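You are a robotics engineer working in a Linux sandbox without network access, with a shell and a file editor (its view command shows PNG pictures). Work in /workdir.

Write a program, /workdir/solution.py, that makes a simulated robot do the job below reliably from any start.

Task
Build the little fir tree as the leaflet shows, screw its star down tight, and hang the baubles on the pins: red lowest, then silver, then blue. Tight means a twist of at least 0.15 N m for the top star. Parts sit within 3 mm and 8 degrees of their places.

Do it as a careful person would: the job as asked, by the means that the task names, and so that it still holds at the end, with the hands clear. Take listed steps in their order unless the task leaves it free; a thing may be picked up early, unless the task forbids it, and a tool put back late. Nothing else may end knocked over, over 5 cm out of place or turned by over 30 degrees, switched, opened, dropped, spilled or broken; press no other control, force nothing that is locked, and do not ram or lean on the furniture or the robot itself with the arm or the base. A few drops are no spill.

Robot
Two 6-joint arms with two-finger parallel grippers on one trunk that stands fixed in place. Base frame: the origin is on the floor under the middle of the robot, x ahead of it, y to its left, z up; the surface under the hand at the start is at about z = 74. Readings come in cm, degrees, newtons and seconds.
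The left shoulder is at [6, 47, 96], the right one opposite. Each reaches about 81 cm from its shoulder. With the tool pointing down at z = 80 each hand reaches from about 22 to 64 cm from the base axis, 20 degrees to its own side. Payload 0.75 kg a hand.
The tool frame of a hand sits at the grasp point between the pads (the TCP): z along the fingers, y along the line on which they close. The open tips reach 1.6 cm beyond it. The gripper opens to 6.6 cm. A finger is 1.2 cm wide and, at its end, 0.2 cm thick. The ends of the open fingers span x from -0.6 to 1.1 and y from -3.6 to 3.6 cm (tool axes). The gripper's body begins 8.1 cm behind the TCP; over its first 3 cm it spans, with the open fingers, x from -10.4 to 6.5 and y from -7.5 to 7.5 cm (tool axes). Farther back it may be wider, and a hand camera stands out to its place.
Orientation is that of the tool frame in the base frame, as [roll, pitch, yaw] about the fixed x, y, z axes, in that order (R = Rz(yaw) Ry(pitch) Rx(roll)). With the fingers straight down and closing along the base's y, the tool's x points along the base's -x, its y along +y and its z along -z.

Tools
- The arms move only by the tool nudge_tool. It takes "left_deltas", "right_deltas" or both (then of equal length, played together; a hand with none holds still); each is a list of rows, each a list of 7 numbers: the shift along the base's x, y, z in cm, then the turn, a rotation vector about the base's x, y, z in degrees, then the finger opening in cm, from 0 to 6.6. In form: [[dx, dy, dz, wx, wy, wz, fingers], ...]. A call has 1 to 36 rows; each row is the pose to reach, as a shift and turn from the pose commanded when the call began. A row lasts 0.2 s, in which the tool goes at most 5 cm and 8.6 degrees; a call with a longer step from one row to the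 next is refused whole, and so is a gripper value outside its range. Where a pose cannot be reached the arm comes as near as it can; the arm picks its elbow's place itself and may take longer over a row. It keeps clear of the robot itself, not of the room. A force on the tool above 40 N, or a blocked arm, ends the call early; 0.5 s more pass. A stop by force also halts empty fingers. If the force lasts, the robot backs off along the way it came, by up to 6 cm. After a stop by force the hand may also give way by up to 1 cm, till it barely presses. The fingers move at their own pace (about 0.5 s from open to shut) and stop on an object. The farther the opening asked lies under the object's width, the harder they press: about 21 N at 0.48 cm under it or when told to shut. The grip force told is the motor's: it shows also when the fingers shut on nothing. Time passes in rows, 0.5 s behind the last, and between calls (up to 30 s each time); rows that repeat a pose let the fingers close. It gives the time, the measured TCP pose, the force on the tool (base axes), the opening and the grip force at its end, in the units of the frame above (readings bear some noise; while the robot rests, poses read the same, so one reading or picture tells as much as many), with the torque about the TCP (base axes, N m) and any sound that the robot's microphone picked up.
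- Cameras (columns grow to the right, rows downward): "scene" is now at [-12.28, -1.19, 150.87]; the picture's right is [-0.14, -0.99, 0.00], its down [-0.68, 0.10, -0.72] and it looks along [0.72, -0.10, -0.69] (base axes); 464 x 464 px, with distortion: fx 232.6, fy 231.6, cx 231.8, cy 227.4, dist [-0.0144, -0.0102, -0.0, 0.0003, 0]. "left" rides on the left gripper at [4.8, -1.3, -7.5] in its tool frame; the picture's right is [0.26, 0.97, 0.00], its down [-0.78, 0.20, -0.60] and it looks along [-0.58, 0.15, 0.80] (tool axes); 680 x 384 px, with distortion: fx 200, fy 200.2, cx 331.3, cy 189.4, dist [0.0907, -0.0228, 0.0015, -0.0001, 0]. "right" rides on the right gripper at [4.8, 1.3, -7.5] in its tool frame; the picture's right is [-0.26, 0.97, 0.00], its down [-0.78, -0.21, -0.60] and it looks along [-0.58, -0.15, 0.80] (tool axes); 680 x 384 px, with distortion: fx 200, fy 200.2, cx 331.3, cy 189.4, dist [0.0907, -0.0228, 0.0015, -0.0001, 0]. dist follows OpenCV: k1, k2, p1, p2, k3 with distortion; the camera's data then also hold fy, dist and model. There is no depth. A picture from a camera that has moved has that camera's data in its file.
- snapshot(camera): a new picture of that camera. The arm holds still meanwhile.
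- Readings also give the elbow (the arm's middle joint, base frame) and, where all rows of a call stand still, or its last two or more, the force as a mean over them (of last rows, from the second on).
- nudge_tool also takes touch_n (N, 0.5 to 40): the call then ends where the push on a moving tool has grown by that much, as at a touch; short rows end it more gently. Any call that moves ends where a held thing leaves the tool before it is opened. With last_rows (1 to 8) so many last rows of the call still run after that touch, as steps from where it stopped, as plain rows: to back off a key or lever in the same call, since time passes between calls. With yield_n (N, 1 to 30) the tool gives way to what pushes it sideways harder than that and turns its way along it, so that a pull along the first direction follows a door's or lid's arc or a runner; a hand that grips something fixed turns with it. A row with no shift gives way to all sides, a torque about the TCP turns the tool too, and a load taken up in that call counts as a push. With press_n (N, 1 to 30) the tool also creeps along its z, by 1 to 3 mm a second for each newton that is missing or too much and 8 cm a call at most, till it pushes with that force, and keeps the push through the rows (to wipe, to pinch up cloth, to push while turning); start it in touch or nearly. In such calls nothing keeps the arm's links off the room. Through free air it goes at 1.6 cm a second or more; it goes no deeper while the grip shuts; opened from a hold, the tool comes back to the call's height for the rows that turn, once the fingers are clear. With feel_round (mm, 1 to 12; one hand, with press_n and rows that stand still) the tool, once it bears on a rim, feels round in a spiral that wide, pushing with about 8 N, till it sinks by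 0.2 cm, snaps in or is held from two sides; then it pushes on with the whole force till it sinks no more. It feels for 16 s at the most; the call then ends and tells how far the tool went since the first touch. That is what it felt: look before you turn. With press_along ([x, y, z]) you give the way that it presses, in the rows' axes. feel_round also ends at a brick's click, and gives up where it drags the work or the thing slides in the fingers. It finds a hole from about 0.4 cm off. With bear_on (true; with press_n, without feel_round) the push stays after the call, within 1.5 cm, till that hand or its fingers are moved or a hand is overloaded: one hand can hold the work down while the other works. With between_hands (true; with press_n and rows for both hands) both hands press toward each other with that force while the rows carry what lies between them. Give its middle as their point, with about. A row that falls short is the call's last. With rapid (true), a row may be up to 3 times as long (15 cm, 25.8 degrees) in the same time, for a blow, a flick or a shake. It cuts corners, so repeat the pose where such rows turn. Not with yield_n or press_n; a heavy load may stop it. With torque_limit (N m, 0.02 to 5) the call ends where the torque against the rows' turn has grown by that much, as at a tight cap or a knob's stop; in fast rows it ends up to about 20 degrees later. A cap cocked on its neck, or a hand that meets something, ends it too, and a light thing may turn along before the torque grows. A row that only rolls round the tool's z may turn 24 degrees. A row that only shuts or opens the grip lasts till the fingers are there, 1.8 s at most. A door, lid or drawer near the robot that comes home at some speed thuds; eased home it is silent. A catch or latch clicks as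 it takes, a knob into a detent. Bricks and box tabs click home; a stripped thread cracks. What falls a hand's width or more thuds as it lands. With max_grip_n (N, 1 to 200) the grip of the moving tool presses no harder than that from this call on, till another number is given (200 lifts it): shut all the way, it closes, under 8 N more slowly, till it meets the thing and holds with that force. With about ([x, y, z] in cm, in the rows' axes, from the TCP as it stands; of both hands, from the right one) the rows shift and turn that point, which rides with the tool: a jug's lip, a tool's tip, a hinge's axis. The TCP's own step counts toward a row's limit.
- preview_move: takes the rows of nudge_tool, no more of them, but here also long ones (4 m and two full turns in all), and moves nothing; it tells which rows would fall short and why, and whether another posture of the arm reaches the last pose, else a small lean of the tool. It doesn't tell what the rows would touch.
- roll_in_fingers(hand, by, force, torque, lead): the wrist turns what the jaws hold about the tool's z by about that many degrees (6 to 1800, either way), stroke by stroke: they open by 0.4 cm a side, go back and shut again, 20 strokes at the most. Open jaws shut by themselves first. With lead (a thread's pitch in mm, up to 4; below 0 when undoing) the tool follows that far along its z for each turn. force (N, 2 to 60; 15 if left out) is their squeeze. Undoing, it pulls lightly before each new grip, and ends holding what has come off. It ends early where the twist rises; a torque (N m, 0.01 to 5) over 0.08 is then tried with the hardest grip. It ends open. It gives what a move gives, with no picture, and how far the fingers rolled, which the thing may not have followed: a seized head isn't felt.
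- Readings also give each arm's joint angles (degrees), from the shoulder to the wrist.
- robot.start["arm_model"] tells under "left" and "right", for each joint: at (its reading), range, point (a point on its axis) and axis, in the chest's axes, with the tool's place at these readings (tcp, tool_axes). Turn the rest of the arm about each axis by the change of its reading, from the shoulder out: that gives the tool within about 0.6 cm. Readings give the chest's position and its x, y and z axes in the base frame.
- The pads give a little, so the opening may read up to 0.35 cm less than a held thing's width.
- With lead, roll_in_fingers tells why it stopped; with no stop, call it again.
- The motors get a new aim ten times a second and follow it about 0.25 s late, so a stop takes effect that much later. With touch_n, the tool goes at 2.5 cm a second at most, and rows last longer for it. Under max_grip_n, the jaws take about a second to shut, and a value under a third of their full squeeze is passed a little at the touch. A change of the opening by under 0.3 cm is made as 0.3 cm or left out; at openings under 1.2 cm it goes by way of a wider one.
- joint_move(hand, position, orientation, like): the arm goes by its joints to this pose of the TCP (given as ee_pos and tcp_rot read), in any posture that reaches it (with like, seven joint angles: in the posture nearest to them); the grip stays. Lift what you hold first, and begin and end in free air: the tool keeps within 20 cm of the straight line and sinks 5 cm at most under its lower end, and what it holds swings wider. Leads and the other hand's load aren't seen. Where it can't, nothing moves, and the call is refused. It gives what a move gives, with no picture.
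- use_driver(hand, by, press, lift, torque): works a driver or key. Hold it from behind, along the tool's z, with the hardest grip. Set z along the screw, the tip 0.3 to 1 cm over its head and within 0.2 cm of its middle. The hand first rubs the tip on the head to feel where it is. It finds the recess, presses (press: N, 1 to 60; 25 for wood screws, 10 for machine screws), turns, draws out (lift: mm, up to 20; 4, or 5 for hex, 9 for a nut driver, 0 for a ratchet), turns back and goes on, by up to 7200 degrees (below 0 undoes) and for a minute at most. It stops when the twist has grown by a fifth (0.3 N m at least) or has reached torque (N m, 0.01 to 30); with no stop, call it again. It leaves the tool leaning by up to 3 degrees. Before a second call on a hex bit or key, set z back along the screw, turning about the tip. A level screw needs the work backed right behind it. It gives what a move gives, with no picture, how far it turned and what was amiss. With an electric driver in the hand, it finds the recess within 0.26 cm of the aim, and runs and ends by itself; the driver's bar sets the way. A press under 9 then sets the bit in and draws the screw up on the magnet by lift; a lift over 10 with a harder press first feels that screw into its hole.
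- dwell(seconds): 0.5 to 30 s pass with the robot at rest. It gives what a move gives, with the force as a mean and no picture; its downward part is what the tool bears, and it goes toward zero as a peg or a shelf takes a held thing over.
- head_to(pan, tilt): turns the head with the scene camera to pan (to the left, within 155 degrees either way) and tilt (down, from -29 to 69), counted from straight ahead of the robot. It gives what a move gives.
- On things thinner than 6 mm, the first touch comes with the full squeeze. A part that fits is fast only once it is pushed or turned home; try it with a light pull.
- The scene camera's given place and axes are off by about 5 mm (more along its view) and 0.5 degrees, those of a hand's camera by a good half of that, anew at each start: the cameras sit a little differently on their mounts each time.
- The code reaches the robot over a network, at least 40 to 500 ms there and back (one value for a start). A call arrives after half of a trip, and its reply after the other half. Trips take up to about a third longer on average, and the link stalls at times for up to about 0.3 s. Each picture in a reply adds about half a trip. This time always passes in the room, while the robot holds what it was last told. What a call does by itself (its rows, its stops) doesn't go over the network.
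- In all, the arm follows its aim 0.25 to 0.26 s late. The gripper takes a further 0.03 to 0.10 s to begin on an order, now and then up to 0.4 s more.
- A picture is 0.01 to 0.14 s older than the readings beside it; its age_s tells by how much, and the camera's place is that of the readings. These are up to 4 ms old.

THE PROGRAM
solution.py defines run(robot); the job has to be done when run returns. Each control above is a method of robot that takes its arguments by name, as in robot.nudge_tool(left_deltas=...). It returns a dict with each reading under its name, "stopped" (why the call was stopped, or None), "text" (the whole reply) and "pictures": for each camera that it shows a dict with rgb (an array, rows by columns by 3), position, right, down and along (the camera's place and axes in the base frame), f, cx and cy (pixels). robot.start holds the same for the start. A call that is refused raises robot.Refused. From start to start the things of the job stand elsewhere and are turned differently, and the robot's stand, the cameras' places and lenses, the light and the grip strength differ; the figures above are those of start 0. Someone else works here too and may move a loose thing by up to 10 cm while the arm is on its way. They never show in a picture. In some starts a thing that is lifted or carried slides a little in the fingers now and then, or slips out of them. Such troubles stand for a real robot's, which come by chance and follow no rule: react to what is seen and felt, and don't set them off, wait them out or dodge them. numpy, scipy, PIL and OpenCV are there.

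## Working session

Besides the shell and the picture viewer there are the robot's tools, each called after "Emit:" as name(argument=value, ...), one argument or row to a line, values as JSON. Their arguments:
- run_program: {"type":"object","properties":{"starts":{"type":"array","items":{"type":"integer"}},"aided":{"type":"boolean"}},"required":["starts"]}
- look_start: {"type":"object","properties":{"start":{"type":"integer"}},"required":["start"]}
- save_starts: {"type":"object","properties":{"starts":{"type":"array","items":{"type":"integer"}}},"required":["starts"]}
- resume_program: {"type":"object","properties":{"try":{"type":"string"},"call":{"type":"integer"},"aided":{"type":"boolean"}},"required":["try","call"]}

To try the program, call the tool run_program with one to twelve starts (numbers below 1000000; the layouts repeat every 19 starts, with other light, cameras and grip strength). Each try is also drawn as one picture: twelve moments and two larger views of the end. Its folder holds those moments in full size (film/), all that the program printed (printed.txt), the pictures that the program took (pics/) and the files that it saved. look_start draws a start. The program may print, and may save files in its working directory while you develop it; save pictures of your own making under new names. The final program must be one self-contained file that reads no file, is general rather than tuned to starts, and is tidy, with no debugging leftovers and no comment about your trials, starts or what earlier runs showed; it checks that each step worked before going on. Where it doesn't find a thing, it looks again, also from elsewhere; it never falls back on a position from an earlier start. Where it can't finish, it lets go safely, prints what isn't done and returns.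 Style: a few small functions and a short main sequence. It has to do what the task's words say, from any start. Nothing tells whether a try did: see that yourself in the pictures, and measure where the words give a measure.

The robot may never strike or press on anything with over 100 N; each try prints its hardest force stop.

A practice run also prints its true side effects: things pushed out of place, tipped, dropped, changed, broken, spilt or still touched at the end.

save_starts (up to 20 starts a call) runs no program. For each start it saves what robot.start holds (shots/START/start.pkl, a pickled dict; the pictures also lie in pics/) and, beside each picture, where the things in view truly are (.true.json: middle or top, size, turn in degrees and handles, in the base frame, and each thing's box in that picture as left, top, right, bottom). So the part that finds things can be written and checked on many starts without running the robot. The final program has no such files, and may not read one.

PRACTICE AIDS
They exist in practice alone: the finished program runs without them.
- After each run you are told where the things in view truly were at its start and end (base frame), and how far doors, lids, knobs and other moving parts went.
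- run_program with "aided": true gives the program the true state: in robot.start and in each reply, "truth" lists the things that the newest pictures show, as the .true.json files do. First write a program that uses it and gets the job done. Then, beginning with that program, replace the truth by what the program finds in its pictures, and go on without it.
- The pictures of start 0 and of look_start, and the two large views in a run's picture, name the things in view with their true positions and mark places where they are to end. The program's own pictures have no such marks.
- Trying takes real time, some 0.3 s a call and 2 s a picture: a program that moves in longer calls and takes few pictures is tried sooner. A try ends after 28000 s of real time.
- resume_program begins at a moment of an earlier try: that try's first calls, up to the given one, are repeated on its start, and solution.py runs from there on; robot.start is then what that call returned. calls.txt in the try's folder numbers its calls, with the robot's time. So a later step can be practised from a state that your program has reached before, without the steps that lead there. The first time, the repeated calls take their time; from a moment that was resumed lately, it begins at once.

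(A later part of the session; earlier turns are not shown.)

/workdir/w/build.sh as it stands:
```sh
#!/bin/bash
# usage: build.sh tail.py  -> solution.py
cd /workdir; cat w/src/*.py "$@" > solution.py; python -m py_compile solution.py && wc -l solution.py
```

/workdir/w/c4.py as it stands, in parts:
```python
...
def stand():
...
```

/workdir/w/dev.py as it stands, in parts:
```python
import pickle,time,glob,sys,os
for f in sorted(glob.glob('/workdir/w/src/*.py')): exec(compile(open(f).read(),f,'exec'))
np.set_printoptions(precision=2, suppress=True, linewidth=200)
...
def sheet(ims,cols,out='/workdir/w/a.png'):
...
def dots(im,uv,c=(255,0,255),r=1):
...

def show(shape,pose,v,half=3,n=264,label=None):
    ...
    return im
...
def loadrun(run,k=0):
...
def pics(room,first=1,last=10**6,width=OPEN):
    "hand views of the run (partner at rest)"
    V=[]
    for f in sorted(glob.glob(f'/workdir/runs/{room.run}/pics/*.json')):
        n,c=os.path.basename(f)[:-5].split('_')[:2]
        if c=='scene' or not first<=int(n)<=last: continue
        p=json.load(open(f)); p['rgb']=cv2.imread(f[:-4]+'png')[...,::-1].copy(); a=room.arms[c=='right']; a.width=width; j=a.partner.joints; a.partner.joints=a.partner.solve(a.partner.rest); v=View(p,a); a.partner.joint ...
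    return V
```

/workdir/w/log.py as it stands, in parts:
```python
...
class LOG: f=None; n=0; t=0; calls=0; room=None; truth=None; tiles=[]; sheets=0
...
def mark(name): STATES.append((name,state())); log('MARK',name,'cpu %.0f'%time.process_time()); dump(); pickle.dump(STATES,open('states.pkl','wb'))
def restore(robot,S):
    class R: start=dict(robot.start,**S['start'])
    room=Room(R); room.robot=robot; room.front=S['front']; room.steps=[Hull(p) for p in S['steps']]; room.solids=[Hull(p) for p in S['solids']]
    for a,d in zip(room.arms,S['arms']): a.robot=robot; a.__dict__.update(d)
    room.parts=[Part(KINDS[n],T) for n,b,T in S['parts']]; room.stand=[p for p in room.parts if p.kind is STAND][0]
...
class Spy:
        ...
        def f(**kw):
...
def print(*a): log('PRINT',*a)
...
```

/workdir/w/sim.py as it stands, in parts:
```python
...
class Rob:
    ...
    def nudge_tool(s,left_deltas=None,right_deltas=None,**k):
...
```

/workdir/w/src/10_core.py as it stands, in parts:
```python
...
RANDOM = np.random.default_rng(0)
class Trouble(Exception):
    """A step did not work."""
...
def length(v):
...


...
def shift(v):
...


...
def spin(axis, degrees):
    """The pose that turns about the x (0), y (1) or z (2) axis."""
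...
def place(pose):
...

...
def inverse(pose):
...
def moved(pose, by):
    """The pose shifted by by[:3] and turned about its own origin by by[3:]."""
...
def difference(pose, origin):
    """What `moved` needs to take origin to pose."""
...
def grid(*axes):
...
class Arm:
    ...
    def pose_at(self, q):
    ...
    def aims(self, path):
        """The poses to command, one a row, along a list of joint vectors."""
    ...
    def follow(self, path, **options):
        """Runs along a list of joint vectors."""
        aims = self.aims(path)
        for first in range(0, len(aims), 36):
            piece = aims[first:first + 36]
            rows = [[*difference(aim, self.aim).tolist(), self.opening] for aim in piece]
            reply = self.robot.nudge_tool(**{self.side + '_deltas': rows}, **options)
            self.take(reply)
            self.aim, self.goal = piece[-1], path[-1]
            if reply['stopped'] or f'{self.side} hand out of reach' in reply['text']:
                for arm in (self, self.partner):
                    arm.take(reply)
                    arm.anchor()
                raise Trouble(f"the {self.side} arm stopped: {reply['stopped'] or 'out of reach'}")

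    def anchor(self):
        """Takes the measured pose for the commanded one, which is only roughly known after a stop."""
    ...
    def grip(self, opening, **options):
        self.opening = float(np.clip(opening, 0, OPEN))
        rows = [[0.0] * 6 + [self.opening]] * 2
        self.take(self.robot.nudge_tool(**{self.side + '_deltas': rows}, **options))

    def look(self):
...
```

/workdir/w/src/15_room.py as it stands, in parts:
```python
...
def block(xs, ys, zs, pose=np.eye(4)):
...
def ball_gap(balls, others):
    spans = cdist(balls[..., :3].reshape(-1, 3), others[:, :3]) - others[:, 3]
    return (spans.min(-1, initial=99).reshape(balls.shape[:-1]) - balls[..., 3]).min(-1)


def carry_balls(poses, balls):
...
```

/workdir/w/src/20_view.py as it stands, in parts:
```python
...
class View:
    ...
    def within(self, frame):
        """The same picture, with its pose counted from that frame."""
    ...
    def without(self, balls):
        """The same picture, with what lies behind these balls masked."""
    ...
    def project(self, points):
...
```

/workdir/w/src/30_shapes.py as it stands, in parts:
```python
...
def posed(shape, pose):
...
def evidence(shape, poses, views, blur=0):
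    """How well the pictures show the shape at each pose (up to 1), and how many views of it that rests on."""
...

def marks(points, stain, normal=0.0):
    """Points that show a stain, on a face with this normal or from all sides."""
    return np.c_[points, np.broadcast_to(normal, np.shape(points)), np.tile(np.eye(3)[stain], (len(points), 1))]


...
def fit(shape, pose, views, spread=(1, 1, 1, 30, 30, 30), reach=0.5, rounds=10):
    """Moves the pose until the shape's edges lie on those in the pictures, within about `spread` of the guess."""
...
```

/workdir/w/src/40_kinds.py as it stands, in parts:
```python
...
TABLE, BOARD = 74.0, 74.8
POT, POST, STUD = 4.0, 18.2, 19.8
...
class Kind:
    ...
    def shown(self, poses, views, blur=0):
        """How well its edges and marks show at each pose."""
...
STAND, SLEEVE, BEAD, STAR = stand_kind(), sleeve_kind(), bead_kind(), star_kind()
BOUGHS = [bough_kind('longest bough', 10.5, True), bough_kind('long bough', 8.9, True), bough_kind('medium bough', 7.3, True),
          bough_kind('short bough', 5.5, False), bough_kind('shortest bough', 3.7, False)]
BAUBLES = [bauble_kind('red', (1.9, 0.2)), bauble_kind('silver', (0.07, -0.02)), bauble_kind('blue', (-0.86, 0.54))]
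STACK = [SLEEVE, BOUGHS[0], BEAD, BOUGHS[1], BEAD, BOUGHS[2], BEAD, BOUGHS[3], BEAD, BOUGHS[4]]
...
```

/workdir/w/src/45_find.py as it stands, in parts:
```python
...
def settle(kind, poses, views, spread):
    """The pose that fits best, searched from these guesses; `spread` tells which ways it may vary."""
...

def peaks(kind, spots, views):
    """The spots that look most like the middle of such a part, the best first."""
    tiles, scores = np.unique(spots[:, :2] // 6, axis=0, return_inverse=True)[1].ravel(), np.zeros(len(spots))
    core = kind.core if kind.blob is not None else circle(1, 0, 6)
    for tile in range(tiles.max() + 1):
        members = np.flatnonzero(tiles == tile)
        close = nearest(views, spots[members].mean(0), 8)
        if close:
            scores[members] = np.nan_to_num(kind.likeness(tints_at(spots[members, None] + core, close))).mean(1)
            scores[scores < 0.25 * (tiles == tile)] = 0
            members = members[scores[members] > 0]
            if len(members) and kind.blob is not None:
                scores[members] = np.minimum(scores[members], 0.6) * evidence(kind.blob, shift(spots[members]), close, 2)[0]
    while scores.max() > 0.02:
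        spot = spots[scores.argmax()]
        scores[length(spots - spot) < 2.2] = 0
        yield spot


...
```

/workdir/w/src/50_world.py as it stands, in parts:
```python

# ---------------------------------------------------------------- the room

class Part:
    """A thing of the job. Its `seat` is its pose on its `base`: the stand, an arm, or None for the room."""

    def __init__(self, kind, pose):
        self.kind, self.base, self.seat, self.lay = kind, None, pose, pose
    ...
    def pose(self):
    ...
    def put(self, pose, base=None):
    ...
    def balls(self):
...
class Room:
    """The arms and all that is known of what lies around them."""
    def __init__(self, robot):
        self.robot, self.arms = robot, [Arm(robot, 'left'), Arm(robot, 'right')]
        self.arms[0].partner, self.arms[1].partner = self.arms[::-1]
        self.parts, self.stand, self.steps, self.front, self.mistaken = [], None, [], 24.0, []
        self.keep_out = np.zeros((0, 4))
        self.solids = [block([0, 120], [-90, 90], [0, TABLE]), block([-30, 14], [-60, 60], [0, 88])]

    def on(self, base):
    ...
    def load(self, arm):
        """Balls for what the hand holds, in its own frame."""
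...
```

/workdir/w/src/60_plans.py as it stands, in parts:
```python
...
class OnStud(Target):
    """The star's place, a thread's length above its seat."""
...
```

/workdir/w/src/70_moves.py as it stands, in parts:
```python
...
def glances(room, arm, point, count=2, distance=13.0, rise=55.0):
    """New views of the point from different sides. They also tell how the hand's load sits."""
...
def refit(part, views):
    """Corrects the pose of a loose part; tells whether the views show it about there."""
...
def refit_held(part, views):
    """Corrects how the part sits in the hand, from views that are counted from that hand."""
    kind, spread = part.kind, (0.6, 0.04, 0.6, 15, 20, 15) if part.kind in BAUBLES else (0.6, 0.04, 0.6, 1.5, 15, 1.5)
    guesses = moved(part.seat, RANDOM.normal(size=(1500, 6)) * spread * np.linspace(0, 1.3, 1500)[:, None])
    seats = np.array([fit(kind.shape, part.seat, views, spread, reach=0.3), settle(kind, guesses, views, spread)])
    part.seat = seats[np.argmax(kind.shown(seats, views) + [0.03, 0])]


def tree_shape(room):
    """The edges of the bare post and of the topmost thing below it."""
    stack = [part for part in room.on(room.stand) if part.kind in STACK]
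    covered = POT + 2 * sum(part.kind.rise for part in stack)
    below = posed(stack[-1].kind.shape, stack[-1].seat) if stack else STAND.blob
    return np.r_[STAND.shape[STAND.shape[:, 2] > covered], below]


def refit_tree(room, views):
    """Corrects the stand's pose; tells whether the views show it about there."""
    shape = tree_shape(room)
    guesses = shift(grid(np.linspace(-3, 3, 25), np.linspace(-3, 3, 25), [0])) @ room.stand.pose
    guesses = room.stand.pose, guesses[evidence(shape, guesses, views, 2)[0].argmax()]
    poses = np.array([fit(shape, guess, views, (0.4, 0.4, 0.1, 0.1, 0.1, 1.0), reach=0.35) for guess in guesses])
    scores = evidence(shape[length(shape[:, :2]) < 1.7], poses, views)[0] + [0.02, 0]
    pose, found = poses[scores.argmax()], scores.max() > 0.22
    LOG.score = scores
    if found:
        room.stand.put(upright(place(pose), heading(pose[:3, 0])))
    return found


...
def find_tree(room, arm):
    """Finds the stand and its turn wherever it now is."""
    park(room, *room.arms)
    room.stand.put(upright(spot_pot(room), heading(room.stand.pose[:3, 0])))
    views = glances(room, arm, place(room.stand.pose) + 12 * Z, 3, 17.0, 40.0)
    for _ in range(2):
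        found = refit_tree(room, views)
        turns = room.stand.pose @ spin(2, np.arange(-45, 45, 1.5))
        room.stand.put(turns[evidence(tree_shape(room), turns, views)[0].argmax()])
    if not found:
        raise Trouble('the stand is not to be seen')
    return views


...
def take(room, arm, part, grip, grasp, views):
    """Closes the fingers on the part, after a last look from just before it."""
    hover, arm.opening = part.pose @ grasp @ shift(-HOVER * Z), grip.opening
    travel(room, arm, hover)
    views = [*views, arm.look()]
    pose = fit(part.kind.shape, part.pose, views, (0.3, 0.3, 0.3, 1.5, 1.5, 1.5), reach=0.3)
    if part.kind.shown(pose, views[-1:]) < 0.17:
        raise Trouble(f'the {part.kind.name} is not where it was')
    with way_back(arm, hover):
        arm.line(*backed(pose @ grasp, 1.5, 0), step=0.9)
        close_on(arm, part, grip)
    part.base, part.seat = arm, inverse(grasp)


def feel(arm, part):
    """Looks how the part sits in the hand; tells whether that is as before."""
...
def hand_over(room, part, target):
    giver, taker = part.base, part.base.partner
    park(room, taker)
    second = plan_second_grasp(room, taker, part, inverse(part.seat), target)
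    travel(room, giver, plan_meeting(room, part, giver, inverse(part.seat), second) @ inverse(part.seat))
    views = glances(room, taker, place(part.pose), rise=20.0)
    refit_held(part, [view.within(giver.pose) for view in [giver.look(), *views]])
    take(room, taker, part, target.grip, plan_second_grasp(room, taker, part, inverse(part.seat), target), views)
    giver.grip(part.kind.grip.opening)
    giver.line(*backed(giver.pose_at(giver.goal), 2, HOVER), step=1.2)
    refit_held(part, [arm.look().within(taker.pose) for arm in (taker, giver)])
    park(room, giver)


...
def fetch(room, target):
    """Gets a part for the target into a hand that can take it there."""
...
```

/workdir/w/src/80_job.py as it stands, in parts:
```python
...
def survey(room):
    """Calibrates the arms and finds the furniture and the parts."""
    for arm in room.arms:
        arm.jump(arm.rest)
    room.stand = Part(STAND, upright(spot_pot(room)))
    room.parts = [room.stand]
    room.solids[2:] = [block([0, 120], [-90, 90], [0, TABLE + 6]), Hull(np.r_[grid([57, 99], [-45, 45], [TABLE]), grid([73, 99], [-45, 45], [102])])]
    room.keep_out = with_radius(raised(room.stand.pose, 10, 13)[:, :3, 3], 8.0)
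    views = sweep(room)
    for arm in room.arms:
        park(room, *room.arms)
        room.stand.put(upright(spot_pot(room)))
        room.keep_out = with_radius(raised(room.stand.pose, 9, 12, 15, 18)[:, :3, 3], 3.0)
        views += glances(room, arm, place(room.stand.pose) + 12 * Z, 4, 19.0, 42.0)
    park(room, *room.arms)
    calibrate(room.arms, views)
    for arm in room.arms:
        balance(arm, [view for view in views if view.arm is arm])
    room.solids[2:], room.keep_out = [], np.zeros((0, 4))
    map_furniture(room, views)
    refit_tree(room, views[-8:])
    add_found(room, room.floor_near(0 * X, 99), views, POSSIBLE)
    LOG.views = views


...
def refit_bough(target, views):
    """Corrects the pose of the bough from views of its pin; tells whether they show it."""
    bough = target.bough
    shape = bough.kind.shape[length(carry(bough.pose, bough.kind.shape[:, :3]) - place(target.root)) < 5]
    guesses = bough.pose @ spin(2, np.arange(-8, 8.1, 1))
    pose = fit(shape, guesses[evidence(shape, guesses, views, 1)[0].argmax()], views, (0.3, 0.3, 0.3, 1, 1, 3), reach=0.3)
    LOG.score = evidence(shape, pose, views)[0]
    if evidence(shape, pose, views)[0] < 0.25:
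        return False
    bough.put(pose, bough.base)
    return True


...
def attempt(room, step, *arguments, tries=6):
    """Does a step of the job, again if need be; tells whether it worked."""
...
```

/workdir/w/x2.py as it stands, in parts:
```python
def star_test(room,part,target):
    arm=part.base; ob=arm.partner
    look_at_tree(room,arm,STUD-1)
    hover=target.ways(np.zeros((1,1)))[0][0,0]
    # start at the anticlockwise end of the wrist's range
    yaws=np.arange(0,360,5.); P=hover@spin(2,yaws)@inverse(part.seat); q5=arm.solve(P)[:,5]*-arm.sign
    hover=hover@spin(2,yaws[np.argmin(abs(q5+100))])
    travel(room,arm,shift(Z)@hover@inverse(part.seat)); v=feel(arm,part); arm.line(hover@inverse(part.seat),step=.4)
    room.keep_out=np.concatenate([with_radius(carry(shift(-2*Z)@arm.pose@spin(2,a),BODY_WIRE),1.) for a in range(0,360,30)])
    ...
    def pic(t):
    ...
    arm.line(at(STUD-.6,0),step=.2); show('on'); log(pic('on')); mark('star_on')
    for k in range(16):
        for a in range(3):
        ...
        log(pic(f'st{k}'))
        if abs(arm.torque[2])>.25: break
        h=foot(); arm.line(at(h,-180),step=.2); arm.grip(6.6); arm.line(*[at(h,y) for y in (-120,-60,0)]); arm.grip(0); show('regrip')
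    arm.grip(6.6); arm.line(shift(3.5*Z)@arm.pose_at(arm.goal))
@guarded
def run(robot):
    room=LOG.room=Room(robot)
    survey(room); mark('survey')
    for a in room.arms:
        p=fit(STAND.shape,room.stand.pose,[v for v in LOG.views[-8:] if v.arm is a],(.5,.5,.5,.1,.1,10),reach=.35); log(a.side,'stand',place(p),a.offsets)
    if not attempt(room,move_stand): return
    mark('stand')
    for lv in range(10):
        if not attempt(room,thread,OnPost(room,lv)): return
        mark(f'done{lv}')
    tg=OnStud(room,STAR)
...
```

```bash
cd /workdir; export OMP_NUM_THREADS=1 OPENBLAS_NUM_THREADS=1; cat > /tmp/ed.py <<'EOF'
import sys
def sub(f,a,b):
    p='/workdir/w/'+(f if f.endswith('.py') else 'src/'+[x for x in __import__('os').listdir('/workdir/w/src') if x.startswith(f)][0]); s=open(p).read()
    assert s.count(a)==1,(f,a[:60],s.count(a)); open(p,'w').write(s.replace(a,b))
EOF
cp /tmp/ed.py w/ed.py
cat > /tmp/e1.py <<'EOF'
exec(open('/workdir/w/ed.py').read())
sub('15',"""    spans = cdist(balls[..., :3].reshape(-1, 3), others[:, :3]) - others[:, 3]
    return (spans.min(-1, initial=99).reshape(balls.shape[:-1]) - balls[..., 3]).min(-1)
""","""    centres = balls[..., :3].reshape(-1, 3)
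    spans = [(cdist(piece, others[:, :3]) - others[:, 3]).min(-1, initial=99)
             for piece in np.array_split(centres, len(centres) // 1000 + 1)]
    return (np.concatenate(spans).reshape(balls.shape[:-1]) - balls[..., 3]).min(-1)
""")
sub('10',"""            piece = aims[first:first + 36]
            rows = [[*difference(aim, self.aim).tolist(), self.opening] for aim in piece]
            reply = self.robot.nudge_tool(**{self.side + '_deltas': rows}, **options)
            self.take(reply)
            self.aim, self.goal = piece[-1], path[-1]
            if reply['stopped'] or f'{self.side} hand out of reach' in reply['text']:
                for arm in (self, self.partner):
                    arm.take(reply)
                    arm.anchor()
                raise Trouble(f"the {self.side} arm stopped: {reply['stopped'] or 'out of reach'}")
""","""            self.goal = path[-1]
            stop = self.nudge(aims[first:first + 36], **options)
            if stop:
                raise Trouble(f'the {self.side} arm {stop}')

    def nudge(self, aims, **options):
        \"\"\"Commands these poses in one call; returns why it was stopped, if it was.\"\"\"
        rows = [[*difference(aim, self.aim).tolist(), self.opening] for aim in aims]
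        reply = self.robot.nudge_tool(**{self.side + '_deltas': rows}, **options)
        self.take(reply)
        self.aim = aims[-1]
        stop = reply['stopped'] or ('fell short' if f'{self.side} hand out of reach' in reply['text'] else None)
        for arm in (self, self.partner) if stop else ():
            arm.take(reply)
            arm.anchor()
        return stop
""")
sub('10',"""        rows = [[0.0] * 6 + [self.opening]] * 2
        self.take(self.robot.nudge_tool(**{self.side + '_deltas': rows}, **options))
""","""        self.nudge([self.aim] * 2, **options)
""")
sub('50',"""        self.solids = [block([0, 120], [-90, 90], [0, TABLE]), block([-30, 14], [-60, 60], [0, 88])]
""","""        self.solids = list(FIXTURES)
""")
sub('50',"""# ---------------------------------------------------------------- the room
""","""# ---------------------------------------------------------------- the room

FIXTURES = [block([0, 120], [-90, 90], [0, TABLE]), block([-30, 18], [-70, 70], [0, 85]),
            block([-30, 16], [36, 58], [0, 100]), block([-30, 16], [-58, -36], [0, 100])]

""")
sub('80',"""    room.solids[2:] = [block(""","""    room.solids += [block(""")
sub('80',"""    room.solids[2:], room.keep_out = [], np.zeros((0, 4))""","""    room.solids, room.keep_out = list(FIXTURES), np.zeros((0, 4))""")
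sub('70',"""    \"\"\"The edges of the bare post and of the topmost thing below it.\"\"\"
    stack = [part for part in room.on(room.stand) if part.kind in STACK]
    covered = POT + 2 * sum(part.kind.rise for part in stack)
    below = posed(stack[-1].kind.shape, stack[-1].seat) if stack else STAND.blob
    return np.r_[STAND.shape[STAND.shape[:, 2] > covered], below]
""","""    \"\"\"The edges of the bare post and of the two topmost things below it.\"\"\"
    stack = sorted((part for part in room.on(room.stand) if part.kind in STACK), key=lambda part: part.seat[2, 3])
    covered = POT + 2 * sum(part.kind.rise for part in stack)
    below = [STAND.blob] + [posed(part.kind.shape, part.seat) for part in stack]
    return np.concatenate([STAND.shape[STAND.shape[:, 2] > covered]] + below[-2:])
""")
EOF
python /tmp/e1.py; cat > w/t13.py <<'EOF'
exec(open('/workdir/w/dev.py').read())
for run,mk,groups in (('019_start22','done8',[(395,398),(401,406),(408,411)]),('019_start20','done8',[(397,400),(403,408)]),('019_start26','done8',[(396,399),(402,407),(409,412)]),('019_start37','done7',[(360,363),(366,371),(373,376)]),('019_start20','done4',[(243,246)]),('019_start22','done9',[(450,453)])):
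    room=loadrun(run,mk); p0=room.stand.pose
    for a,b in groups:
        V=pics(room,a,b,2.9); V=[v.without(carry_balls(v.arm.pose_at(v.joints),np.array([[.3,0,1,1.6]]))) for v in V]
        shape=tree_shape(room); out=[]
        for d in ([0,0,0],[.3,.3,0],[1.5,0,0],[0,-2.5,0],[4,3,0]):
            p=fit(shape,shift(d)@p0,V,(0.4,0.4,0.1,0.1,0.1,1.0),reach=.35)
            out.append('%s %.2f %.2f'%(place(p)[:2]-place(p0)[:2],evidence(shape[length(shape[:,:2])<1.7],p,V)[0],evidence(shape,p,V)[0]))
        print(run[-2:],len(V),*out,sep=' | ')
EOF
python w/t13.py
```

```text
22 | 2 | [0.01 0.01] 0.13 0.20 | [0.26 0.33] 0.02 0.08 | [1.41 0.07] 0.06 0.03 | [ 0.05 -2.4 ] 0.09 0.05 | [3.92 2.97] 0.03 -0.02
22 | 3 | [0. 0.] 0.00 0.00 | [0.3 0.3] 0.00 0.00 | [1.5 0. ] 0.00 0.00 | [ 0.  -2.5] 0.00 0.00 | [4. 3.] 0.00 0.00
22 | 1 | [0. 0.] 0.00 0.00 | [0.3 0.3] 0.00 0.00 | [1.5 0. ] 0.00 0.00 | [ 0.  -2.5] 0.00 0.00 | [4. 3.] 0.00 0.00
20 | 1 | [-0.02  0.31] 0.08 0.16 | [0.21 0.31] -0.01 0.02 | [1.56 0.16] 0.06 0.03 | [ 0.1  -2.51] -0.05 -0.04 | [4.1  2.96] 0.03 0.01
20 | 2 | [0. 0.] 0.00 0.00 | [0.3 0.3] 0.00 0.00 | [1.5 0. ] 0.00 0.00 | [ 0.  -2.5] 0.00 0.00 | [4. 3.] 0.00 0.00
26 | 1 | [-0.01 -0.28] 0.14 0.24 | [0.21 0.04] 0.04 0.10 | [ 1.48 -0.07] 0.06 0.03 | [-0.02 -2.34] -0.04 -0.03 | [3.98 3.03] 0.07 0.04
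26 | 2 | [0. 0.] 0.00 0.00 | [0.3 0.3] 0.00 0.00 | [1.5 0. ] 0.00 0.00 | [ 0.  -2.5] 0.00 0.00 | [4. 3.] 0.00 0.00
26 | 1 | [0. 0.] 0.00 0.00 | [0.3 0.3] 0.00 0.00 | [1.5 0. ] 0.00 0.00 | [ 0.  -2.5] 0.00 0.00 | [4. 3.] 0.00 0.00
37 | 1 | [0.   0.16] 0.39 0.30 | [0.01 0.16] 0.39 0.30 | [1.45 0.09] -0.04 -0.03 | [-0.07 -2.55] 0.03 0.04 | [4.01 2.97] 0.05 0.03
37 | 2 | [0. 0.] 0.00 0.00 | [0.3 0.3] 0.00 0.00 | [1.5 0. ] 0.00 0.00 | [ 0.  -2.5] 0.00 0.00 | [4. 3.] 0.00 0.00
37 | 2 | [-0.    0.18] 0.31 0.18 | [0.21 0.3 ] 0.08 0.03 | [ 1.52 -0.11] 0.01 -0.00 | [ 0.05 -2.56] -0.07 -0.05 | [4.03 3.05] -0.02 0.01
20 | 1 | [0. 0.] 0.00 0.00 | [0.3 0.3] 0.00 0.00 | [1.5 0. ] 0.00 0.00 | [ 0.  -2.5] 0.00 0.00 | [4. 3.] 0.00 0.00
22 | 2 | [-0.03 -0.04] 0.34 0.23 | [0.21 0.28] 0.14 0.10 | [1.38 0.03] 0.15 0.11 | [ 0.07 -2.54] 0.05 0.03 | [3.97 3.  ] 0.03 0.06
```

```bash
cd /workdir; export OMP_NUM_THREADS=1 OPENBLAS_NUM_THREADS=1; ls runs/019_start22/pics | grep png | sed -n '/^38/,/^46/p' | tr '\n' ' '; sed -n 383,424p runs/019_start22/calls.txt | grep snap | tr '\n' ';'; python - <<'EOF'
import numpy as np,cv2
T=[]
for s,idx in ((22,None),):
    t=np.load(f'/workdir/runs/019_start{s}/tiles.npz',allow_pickle=True)['t']; print(len(t))
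EOF
```

```text
382_left.png 385_left.png 387_left.png 396_left.png 398_left.png 401_right.png 403_right.png 406_right.png 410_right.png 412_right.png 414_right.png 416_right.png 418_right.png 427_right.png 430_right.png 433_left.png 435_left.png 437_left.png 441_left.png 443_left.png 445_left.png 447_scene.png 449_left.png 451_left.png 453_left.png 456_left.png 458_left.png 460_left.png 383 812.2 s snapshot;386 819.7 s snapshot;388 823.8 s snapshot;390 831.0 s snapshot;394 836.3 s snapshot;396 841.0 s snapshot;398 843.8 s snapshot;400 848.6 s snapshot;402 854.1 s snapshot;404 857.1 s snapshot;406 862.9 s snapshot;409 867.2 s snapshot;411 871.7 s snapshot;413 880.0 s snapshot;421 891.3 s snapshot;423 897.6 s snapshot;92
```

```bash
cd /workdir; export OMP_NUM_THREADS=1 OPENBLAS_NUM_THREADS=1; cat > /tmp/e1.py <<'EOF'
exec(open('/workdir/w/ed.py').read())
sub('dev.py',"""    for f in sorted(glob.glob(f'/workdir/runs/{room.run}/pics/*.json')):
        n,c=os.path.basename(f)[:-5].split('_')[:2]
""","""    N=[int(l.split()[0]) for l in open(f'/workdir/runs/{room.run}/calls.txt') if 'snapshot' in l]
    F=sorted((f for f in glob.glob(f'/workdir/runs/{room.run}/pics/*.json') if 'true' not in f),key=lambda f:int(os.path.basename(f).split('_')[0]))
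    for n,f in zip(N[::-1],F[::-1]):
        c=os.path.basename(f)[:-5].split('_')[1]
""")
sub('dev.py',"V.append(v)\n    return V","V.insert(0,v)\n    return V")
EOF
python /tmp/e1.py; cat >> w/t13.py <<'EOF'
        if a in (395,401,397,360): IM+=[show(posed(shape,shift(-17*Z)),p0@shift(17*Z),v,4.5,264) for v in V[:2]]
sheet(IM,4)
EOF
sed -i '1a IM=[]' w/t13.py; python w/t13.py
```

```text
22 | 2 | [-0.01 -0.02] 0.40 0.45 | [ 0.   -0.02] 0.40 0.45 | [ 1.52 -0.07] 0.01 0.02 | [-0.15 -2.52] 0.01 0.02 | [4.01 3.01] 0.01 0.01
22 | 3 | [ 0.01 -0.04] 0.45 0.53 | [ 0.02 -0.03] 0.44 0.53 | [ 1.4  -0.05] 0.15 0.11 | [ 0.03 -2.58] 0.02 0.05 | [3.98 2.95] 0.10 0.09
22 | 2 | [0. 0.] 0.42 0.46 | [0.02 0.01] 0.41 0.46 | [ 1.47 -0.03] 0.00 0.01 | [ 0.21 -2.49] 0.08 0.10 | [3.82 3.11] 0.01 0.05
20 | 2 | [-0.01  0.17] 0.40 0.43 | [0.15 0.29] 0.16 0.17 | [1.54 0.04] 0.00 -0.01 | [ 0.08 -2.39] 0.06 0.03 | [3.93 3.  ] 0.02 0.02
20 | 3 | [-0.04  0.22] 0.36 0.45 | [-0.02  0.26] 0.35 0.44 | [1.42 0.13] 0.00 0.04 | [ 0.02 -2.48] -0.01 0.07 | [4.   3.05] 0.16 0.08
26 | 2 | [-0.01 -0.16] 0.12 0.17 | [0.32 0.3 ] 0.07 0.07 | [ 1.54 -0.03] 0.00 -0.01 | [-0.14 -2.45] -0.00 -0.01 | [3.89 3.01] 0.00 -0.00
26 | 3 | [-0.01 -0.24] 0.36 0.47 | [0.21 0.2 ] 0.31 0.35 | [1.45 0.14] 0.01 0.05 | [-0.01 -2.58] -0.05 0.04 | [4.12 2.95] 0.19 0.14
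26 | 2 | [ 0.06 -0.2 ] 0.13 0.23 | [0.26 0.16] 0.06 0.13 | [1.59 0.02] -0.06 -0.02 | [-0.   -2.42] 0.02 0.04 | [3.98 3.05] 0.04 0.09
37 | 2 | [-0.01  0.16] 0.21 0.36 | [-0.    0.17] 0.21 0.36 | [1.56 0.13] -0.02 0.00 | [ 0.19 -2.64] 0.12 0.11 | [4.04 2.94] 0.05 0.08
37 | 3 | [-0.    0.19] 0.24 0.37 | [0.   0.19] 0.24 0.37 | [1.42 0.1 ] 0.05 0.06 | [-0.11 -2.53] 0.10 0.12 | [4.04 2.94] 0.07 0.07
37 | 2 | [0.01 0.14] 0.21 0.34 | [0.02 0.14] 0.21 0.34 | [1.28 0.01] -0.01 0.02 | [ 0.07 -2.56] -0.02 -0.00 | [3.95 2.98] 0.05 0.06
20 | 2 | [ 0.02 -0.04] 0.22 0.30 | [0.24 0.16] 0.14 0.20 | [ 1.31 -0.21] 0.05 0.03 | [ 0.05 -2.53] 0.01 0.00 | [3.94 3.04] 0.02 0.04
22 | 2 | [ 0.02 -0.05] 0.19 0.34 | [0.32 0.33] 0.01 0.05 | [1.42 0.04] -0.04 -0.02 | [-0.   -2.41] 0.02 0.02 | [4.03 2.95] 0.07 0.02
```

View /workdir/w/a.png

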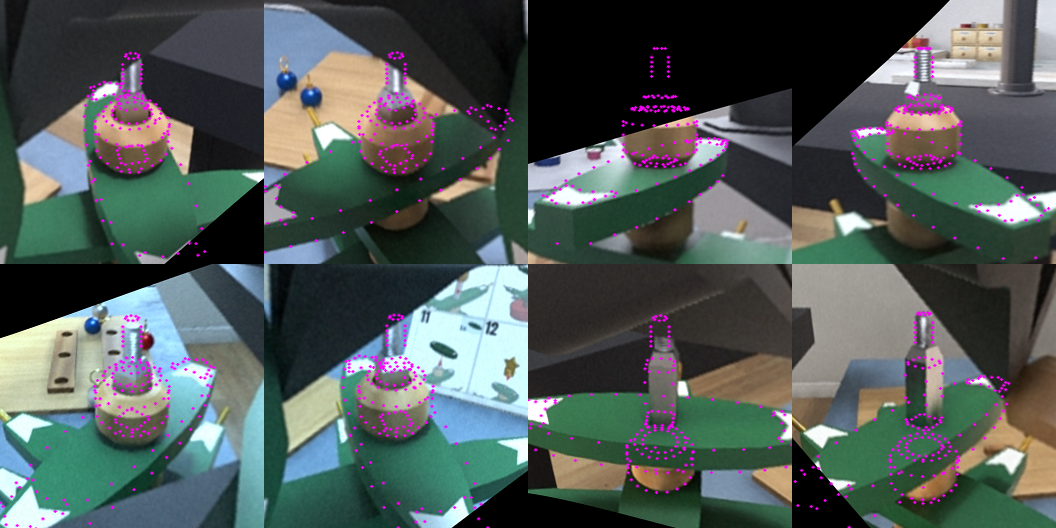

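```bash
cd /workdir; export OMP_NUM_THREADS=1 OPENBLAS_NUM_THREADS=1; cat > w/t14.py <<'EOF'
exec(open('/workdir/w/dev.py').read())
room=loadrun('019_start26','done8'); p0=room.stand.pose; IM=[]
for a,b in ((396,399),(409,412)):
    V=pics(room,a,b,2.9)
    IM+=[cv2.resize(v.rgb,(510,288),interpolation=cv2.INTER_AREA) for v in V]
    for im,v in zip(IM[-2:],V): dots(im,v.project(place(p0)+np.outer([16.7,19.8],Z))*.75,r=2)
sheet(IM,2)
EOF
python w/t14.py
```

```text
(no output)
```

View /workdir/w/a.png

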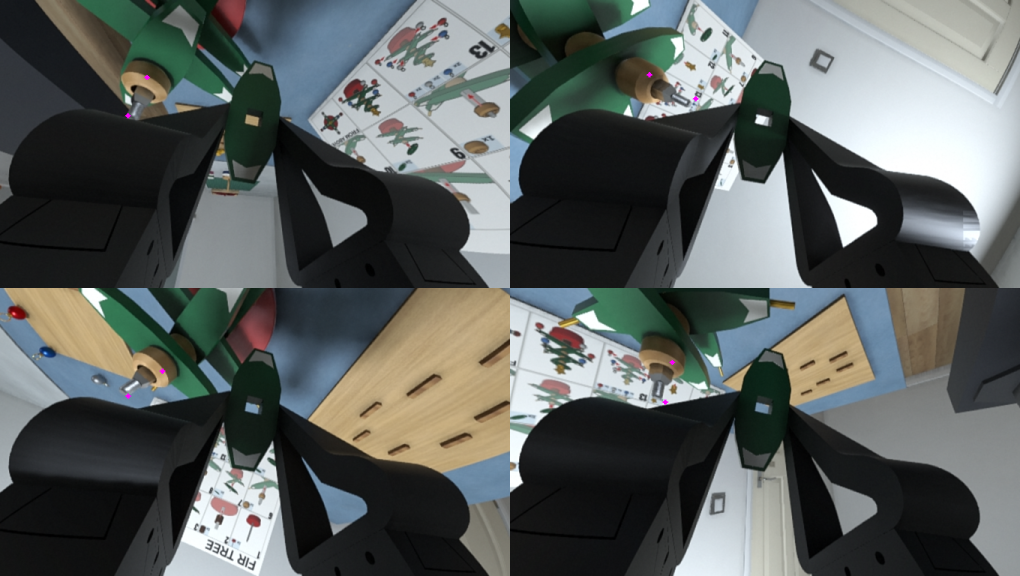

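```bash
cd /workdir; export OMP_NUM_THREADS=1 OPENBLAS_NUM_THREADS=1; cat > w/t13.py <<'EOF'
exec(open('/workdir/w/dev.py').read())
for run,mk,groups in (('019_start22','done8',[(395,398)]),('019_start20','done8',[(397,400),(403,408)]),('019_start26','done8',[(396,399),(402,407),(409,412)]),('019_start37','done7',[(360,363),(366,371),(373,376)]),('019_start20','done4',[(243,246)]),('019_start22','done9',[(450,453)])):
    room=loadrun(run,mk); p0=room.stand.pose
    for a,b in groups:
        V=pics(room,a,b,2.9); V=[v.without(carry_balls(v.arm.pose_at(v.joints),np.array([[.3,0,1,1.6]]))) for v in V]
        shape=tree_shape(room); out=[]; t=time.time()
        G=shift(grid(np.linspace(-1,1,11),np.linspace(-1,1,11),np.linspace(-.6,.6,7)))@p0
        g=G[evidence(shape,G,V,1)[0].argmax()]
        for sp in ((0.4,0.4,0.3,0.1,0.1,1.0),):
            p=fit(shape,g,V,sp,reach=.25)
            out.append('%s %.2f %.2f'%(difference(p,p0),evidence(shape[length(shape[:,:2])<1.7],p,V)[0],evidence(shape,p,V)[0]))
        print(run[-2:],V[0].arm.side,len(V),*out,'%.1fs'%(time.time()-t),sep=' | ')
EOF
python w/t13.py; grep "tree\|height" runs/019_start26/log.txt | cut -c1-130 | tail -24
```

```text
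22 | left | 2 | [-0.01 -0.04 -0.09 -0.   -0.   -0.4 ] 0.40 0.45 | 0.4s
20 | left | 2 | [ 0.    0.17 -0.24  0.    0.   -0.03] 0.40 0.43 | 0.4s
20 | left | 3 | [-0.02  0.2  -0.23 -0.01  0.    0.11] 0.39 0.47 | 0.5s
26 | left | 2 | [-0.14 -0.53 -0.19 -0.    0.    0.63] 0.38 0.40 | 0.3s
26 | left | 3 | [-0.02 -0.51 -0.17 -0.01  0.    0.78] 0.40 0.54 | 0.5s
26 | left | 2 | [-0.03 -0.48 -0.19 -0.    0.    0.46] 0.44 0.47 | 0.3s
37 | right | 2 | [-0.01  0.17 -0.   -0.    0.   -0.18] 0.21 0.36 | 0.4s
37 | right | 3 | [-0.01  0.19 -0.05 -0.    0.   -0.27] 0.24 0.37 | 0.5s
37 | right | 2 | [ 0.01  0.14  0.01 -0.    0.   -0.32] 0.21 0.34 | 0.4s
20 | right | 2 | [ 0.02 -0.05  0.08 -0.    0.    1.07] 0.23 0.31 | 0.4s
22 | left | 2 | [ 0.02 -0.05 -0.05  0.    0.   -0.18] 0.19 0.34 | 0.3s
297 644s height -0.11 0.43 [-0.06 -0.07 -0.11  0.1  -0.04  0.65]
312 675s tree True [0.19 0.25] [36.8   3.66 73.97] -39.9 [0.02 0.41 0.01 0.03]
328 702s height -0.15 0.58 [ 0.03  0.04 -0.15 -0.22  0.46  0.  ]
343 731s tree True [0.13 0.33] [36.75  3.26 73.98] -39.9 [-0.04 -0.41  0.01  0.01]
356 754s height -0.12 0.48 [-0.02  0.02 -0.12  0.02  0.04  0.31]
371 782s tree True [0.28 0.26] [36.78  3.7  73.98] -39.9 [0.02 0.45 0.01 0.  ]
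384 802s height -0.21 0.64 [-0.06  0.02 -0.21 -0.12  0.05  0.  ]
399 836s tree False [0.03 0.19] [36.78  3.7  73.98] -39.9 [0. 0. 0. 0.]
407 856s tree False [0.02 0.16] [36.   4.4 74. ] -39.9 [0. 0. 0. 0.]
407 856s tree False [0.02 0.15] [36.   4.4 74. ] -32.4 [0. 0. 0. 0.]
412 863s tree False [0.1  0.15] [36.   4.4 74. ] -32.4 [0. 0. 0. 0.]
420 886s tree False [0.03 0.14] [36.   4.4 74. ] -32.4 [0. 0. 0. 0.]
420 886s tree False [0.1  0.14] [36.   4.4 74. ] -11.4 [0. 0. 0. 0.]
425 900s tree False [0.16 0.15] [36.   4.4 74. ] -11.4 [0. 0. 0. 0.]
433 922s tree False [0.06 0.1 ] [36.   4.4 74. ] -11.4 [0. 0. 0. 0.]
433 922s tree False [0.08 0.09] [36.   4.4 74. ] 30.6 [0. 0. 0. 0.]
438 930s tree False [0.07 0.15] [36.   4.4 74. ] 30.6 [0. 0. 0. 0.]
446 946s tree False [0.09 0.11] [36.   4.4 74. ] 30.6 [0. 0. 0. 0.]
446 946s tree False [0.08 0.11] [36.   4.4 74. ] 51.6 [0. 0. 0. 0.]
451 959s tree False [0.04 0.18] [36.   4.4 74. ] 51.6 [0. 0. 0. 0.]
459 982s tree False [0.11 0.14] [36.   4.4 74. ] 51.6 [0. 0. 0. 0.]
459 982s tree False [0.14 0.11] [36.   4.4 74. ] 89.1 [0. 0. 0. 0.]
464 991s tree True [0.13 0.23] [36.73  3.34 73.96] 89.1 [ 0.73 -1.06 -0.04 -0.  ]
480 1030s height 1.02 0.43 [-0.   -0.12  1.02  1.31 -1.45  0.62]
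```

```bash
cd /workdir; export OMP_NUM_THREADS=1 OPENBLAS_NUM_THREADS=1; cat > w/t15.py <<'EOF'
exec(open('/workdir/w/dev.py').read())
room=loadrun('019_start22','done9'); star=[p for p in room.parts if p.kind is STAR][0]
V=pics(room,424,444,2.39); print([(v.n,v.arm.side) for v in V])
V0=pics(room,424,428); refit(star,V0); print('lying',place(star.pose),star.pose[:3,:3].T)
g=[v for v in V if v.n==434][0]; T=g.arm.pose_at(g.joints)
seat=inverse(shift(-5*Z)@T)@star.pose; print('seat',place(seat),seat[:3,:3].T)
IM=[show(STAR.shape,star.pose,v,3.5) for v in V0[:2]]
for v in V:
    if v.arm.side=='right' and v.n>=434:
        w=v.within(v.arm.pose_at(v.joints)); sp=(0.6, 0.04, 0.6, 15, 20, 15)
        for k in range(3):
            G=moved(seat,RANDOM.normal(size=(1500,6))*sp*np.linspace(0,1.3,1500)[:,None]); s=settle(STAR,G,[w],sp); print(v.n,difference(s,seat),'%.2f'%STAR.shown(s,[w]))
        IM.append(show(STAR.shape,s,w,3.5)); last=v.arm.pose_at(v.joints)@s
L=[v for v in pics(room,435,443) if v.arm.side=='left']; sp=(.5,.5,.5,15,15,15)
for k in range(3):
    G=moved(last,RANDOM.normal(size=(1500,6))*sp*np.linspace(0,1.3,1500)[:,None]); s=settle(STAR,G,L[:2],sp); print('left',difference(s,last),'%.2f'%STAR.shown(s,L[:2]))
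IM+=[show(STAR.shape,s,v,3.5) for v in L]
sheet(IM,4)
EOF
python w/t15.py
```

```text
[(426, 'right'), (428, 'right'), (430, 'right'), (434, 'right'), (437, 'left'), (439, 'left'), (440, 'right'), (442, 'left')]
lying [ 35.3  -28.9   75.56] [[ 0.23  0.96  0.14]
 [ 0.16 -0.18  0.97]
 [ 0.96 -0.2  -0.2 ]]
seat [-1.9   0.1   2.05] [[-0.04  0.99 -0.14]
 [-0.24 -0.15 -0.96]
 [-0.97  0.    0.24]]
434 [ -0.06   0.02  -0.25 -13.95 -13.02  -0.62] 0.57
434 [ -0.08  -0.01  -0.2  -13.36 -12.94  -0.11] 0.58
434 [ -0.11  -0.05  -0.15  -4.91 -13.43  -1.24] 0.56
440 [  0.13   0.07  -0.76 -24.8  -14.28   0.78] 0.61
440 [ -0.04   0.01  -0.32 -14.83 -13.76  -0.52] 0.62
440 [ -0.03   0.01  -0.33  -9.38 -13.72  -0.83] 0.58
left [-0.05  0.05  0.08 -6.81  5.63  8.21] 0.67
left [-0.05  0.05  0.08 -6.73  5.48  8.12] 0.67
left [-0.05  0.06  0.08 -6.82  5.53  8.14] 0.67
```

View /workdir/w/a.png

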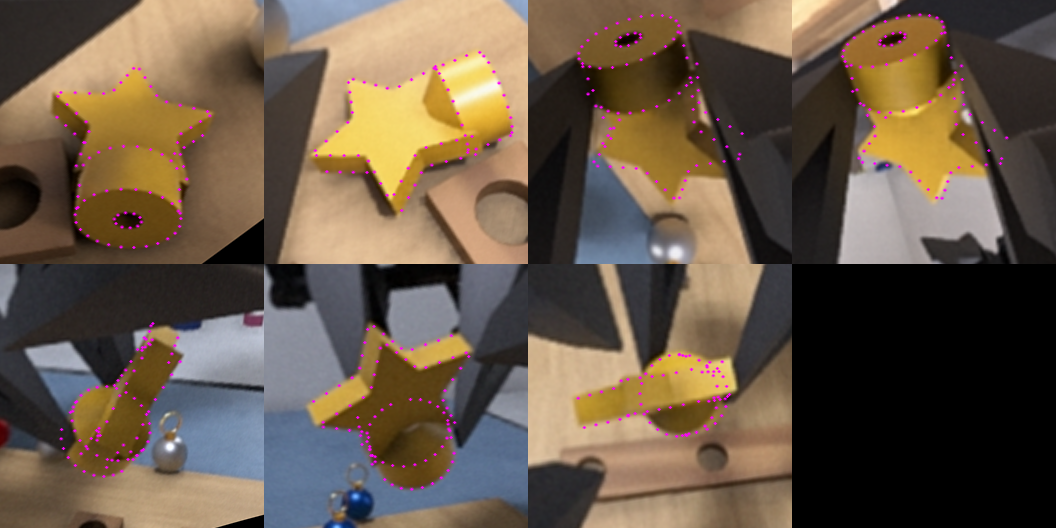

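```bash
cd /workdir; export OMP_NUM_THREADS=1 OPENBLAS_NUM_THREADS=1; cat > /tmp/e1.py <<'EOF'
exec(open('/workdir/w/ed.py').read())
sub('45','''def peaks(kind, spots, views):''','''def search(kind, pose, views, spread):
    """The pose that fits best within about `spread` of this one."""
    guesses = moved(pose, RANDOM.normal(size=(1500, 6)) * spread * np.linspace(0, 1.3, 1500)[:, None])
    poses = np.array([fit(kind.shape, pose, views, spread, reach=0.3), settle(kind, guesses, views, spread)])
    return poses[np.argmax(kind.shown(poses, views) + [0.03, 0])]


def peaks(kind, spots, views):''')
sub('70','''    kind, spread = part.kind, (0.6, 0.04, 0.6, 15, 20, 15) if part.kind in BAUBLES else (0.6, 0.04, 0.6, 1.5, 15, 1.5)
    guesses = moved(part.seat, RANDOM.normal(size=(1500, 6)) * spread * np.linspace(0, 1.3, 1500)[:, None])
    seats = np.array([fit(kind.shape, part.seat, views, spread, reach=0.3), settle(kind, guesses, views, spread)])
    part.seat = seats[np.argmax(kind.shown(seats, views) + [0.03, 0])]
''','''    roll = 15 if part.kind in BAUBLES else 1.5
    part.seat = search(part.kind, part.seat, views, (0.6, 0.04, 0.6, roll, 15, roll))
''')
sub('70','''    shape = tree_shape(room)
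    guesses = shift(grid(np.linspace(-3, 3, 25), np.linspace(-3, 3, 25), [0])) @ room.stand.pose
    guesses = room.stand.pose, guesses[evidence(shape, guesses, views, 2)[0].argmax()]
    poses = np.array([fit(shape, guess, views, (0.4, 0.4, 0.1, 0.1, 0.1, 1.0), reach=0.35) for guess in guesses])
    scores = evidence(shape[length(shape[:, :2]) < 1.7], poses, views)[0] + [0.02, 0]
    pose, found = poses[scores.argmax()], scores.max() > 0.22
''','''    shape, start = tree_shape(room), shift((TABLE - room.stand.pose[2, 3]) * Z) @ room.stand.pose
    wide, close = grid(*2 * [np.linspace(-3, 3, 25)], [0]), grid(*2 * [np.linspace(-0.8, 0.8, 9)], np.linspace(-0.4, 0.4, 5))
    guesses = [best_of(shape, shift(close) @ guess, views, 1) for guess in (start, best_of(shape, shift(wide) @ start, views, 2))]
    poses = np.array([fit(shape, guess, views, (0.4, 0.4, 0.2, 0.1, 0.1, 1.0), reach=0.25) for guess in guesses])
    scores = np.maximum(*(evidence(edges_, poses, views)[0] for edges_ in (shape, shape[length(shape[:, :2]) < 1.7])))
    pose, found = poses[scores.argmax()], scores.max() > 0.23
''')
sub('30','''def marks(points''','''def best_of(shape, poses, views, blur):
    return poses[evidence(shape, poses, views, blur)[0].argmax()]


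def marks(points''')
sub('70','''    views = glances(room, arm, place(room.stand.pose) + 12 * Z, 3, 17.0, 40.0)
    for _ in range(2):
        found = refit_tree(room, views)
        turns = room.stand.pose @ spin(2, np.arange(-45, 45, 1.5))
        room.stand.put(turns[evidence(tree_shape(room), turns, views)[0].argmax()])
    if not found:
        raise Trouble('the stand is not to be seen')
    return views
''','''    views = glances(room, arm, place(room.stand.pose) + (16 if len(room.on(room.stand)) > 3 else 12) * Z, 3, 17.0, 40.0)
    refit_tree(room, views)
    before = room.stand.pose
    room.stand.put(best_of(tree_shape(room), before @ spin(2, np.arange(-45, 45, 1.5)), views, 0))
    if not refit_tree(room, views):
        room.stand.put(before)
        raise Trouble('the stand is not to be seen')
    return views
''')
sub('70','''    pose = fit(part.kind.shape, part.pose, views, (0.3, 0.3, 0.3, 1.5, 1.5, 1.5), reach=0.3)
    if part.kind.shown''','''    pose = search(part.kind, part.pose, views, (0.3, 0.3, 0.3, 1.5, 1.5, 1.5))
    if part.kind.shown''')
sub('70','''    refit_held(part, [view.within(giver.pose) for view in [giver.look(), *views]])
    take(''','''    feel(giver, part)
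    seen, anchor = search(part.kind, part.pose, views, (0.4, 0.4, 0.4, 15, 15, 15)), shift(part.kind.grip.anchor * Z)
    part.put(shift(place(part.pose @ anchor) - place(seen @ anchor)) @ seen, giver)
    take(''')
sub('70','''    refit_held(part, [arm.look().within(taker.pose) for arm in (taker, giver)])
''','''    feel(taker, part)
''')
sub('80',"""    pose = fit(shape, guesses[evidence(shape, guesses, views, 1)[0].argmax()], views,""","""    pose = fit(shape, best_of(shape, guesses, views, 1), views,""")
sub('log.py',"S['start'])\n    room=Room(R)","S['start'])\n    R.start['pictures']={c:dict(p) for c,p in S['start']['pictures'].items()}\n    room=Room(R)")
EOF
python /tmp/e1.py
python - <<'EOF'
s=open('/workdir/w/x2.py').read()
st=s[:s.index('@guarded')]
st=st.replace("for k in range(16)","for k in range(24)").replace("if abs(arm.torque[2])>.25: break","if abs(arm.torque[2])>.3: break")
open('/workdir/w/x3.py','w').write(st+'''@guarded
def run(robot):
    room=restore(robot,dict(pickle.load(open('/workdir/runs/019_start22/states.pkl','rb')))['done9']); LOG.calls=423
    room.stand.put(room.stand.pose@spin(2,-3))
    for p in room.on(room.stand):
        if p.kind is BOUGHS[4]: p.seat=p.seat@spin(2,3)
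    tg=OnStud(room,STAR)
    if attempt(room,fetch,tg):
        part=fetch(room,tg); mark('heldstar'); star_test(room,part,tg); part.put(part.pose,room.stand)
    mark('star')
''')
EOF
w/build.sh w/log.py w/x3.py
```

```text
1902 solution.py
```

Emit:
resume_program(
  try="019_start22",
  call=423,
)

```text
start 22: the program ran to its end; ended at 1487 s after 234 calls; force stops 0; side effects: ft star on the floor; picture: runs/021_start22/film.png
truly, at the start (base frame, cm): tree stand middle [43.0, 9.9, 83.9], turned 0.0 degrees; trunk sleeve middle [40.1, -5.1, 75.5], turned -5.0 degrees; longest bough middle [42.7, 35.2, 76.2], turned -99.0 degrees; spacer bead middle [47.4, -28.6, 75.7], turned -70.0 degrees; long bough middle [53.5, 33.4, 76.2], turned -99.0 degrees; spacer bead middle [44.9, -13.6, 75.7], turned 86.0 degrees; medium bough middle [38.8, 43.3, 76.0], turned 86.0 degrees; spacer bead middle [29.8, -27.3, 75.7], turned 150.0 degrees; short bough middle [48.1, 34.3, 76.1], turned -99.0 degrees; spacer bead middle [31.6, -34.9, 75.3], turned 7.0 degrees; shortest bough middle [31.8, 36.9, 76.1], turned -99.0 degrees; red ring bauble middle [29.8, -18.4, 77.1], turned 149.0 degrees; red ring bauble middle [51.6, -33.8, 77.1], turned 177.0 degrees; silver ring bauble middle [37.9, -34.0, 77.1], turned -49.0 degrees; silver ring bauble middle [46.3, -33.1, 77.1], turned -8.0 degrees; blue ring bauble middle [59.5, -21.2, 77.1], turned -180.0 degrees
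truly, at the end (base frame, cm): tree stand middle [36.9, 5.1, 83.9], turned -67.0 degrees; trunk sleeve middle [36.8, 5.1, 79.3], turned 178.0 degrees; longest bough middle [36.8, 5.1, 81.2], turned -67.0 degrees; spacer bead middle [36.8, 5.1, 88.0], turned 78.0 degrees; long bough middle [36.8, 5.1, 84.0], turned 23.0 degrees; medium bough middle [36.8, 5.1, 86.8], turned -67.0 degrees; spacer bead middle [36.8, 5.1, 85.2], turned -137.0 degrees; short bough middle [36.9, 5.1, 89.4], turned 23.0 degrees; spacer bead middle [36.8, 5.1, 90.8], turned 128.0 degrees; shortest bough middle [36.8, 5.1, 92.2], turned 113.0 degrees; red ring bauble middle [29.8, -18.4, 77.1], turned 149.0 degrees; silver ring bauble middle [37.9, -34.0, 77.1], turned -49.0 degrees; blue ring bauble middle [59.5, -21.2, 77.1], turned -180.0 degrees; blue ring bauble middle [54.7, -18.5, 77.1], turned 29.0 degrees; top star middle [-4.9, -24.8, 0.9], turned 106.0 degrees; parts board middle [44.5, -21.0, 74.8], turned -90.0 degrees
```

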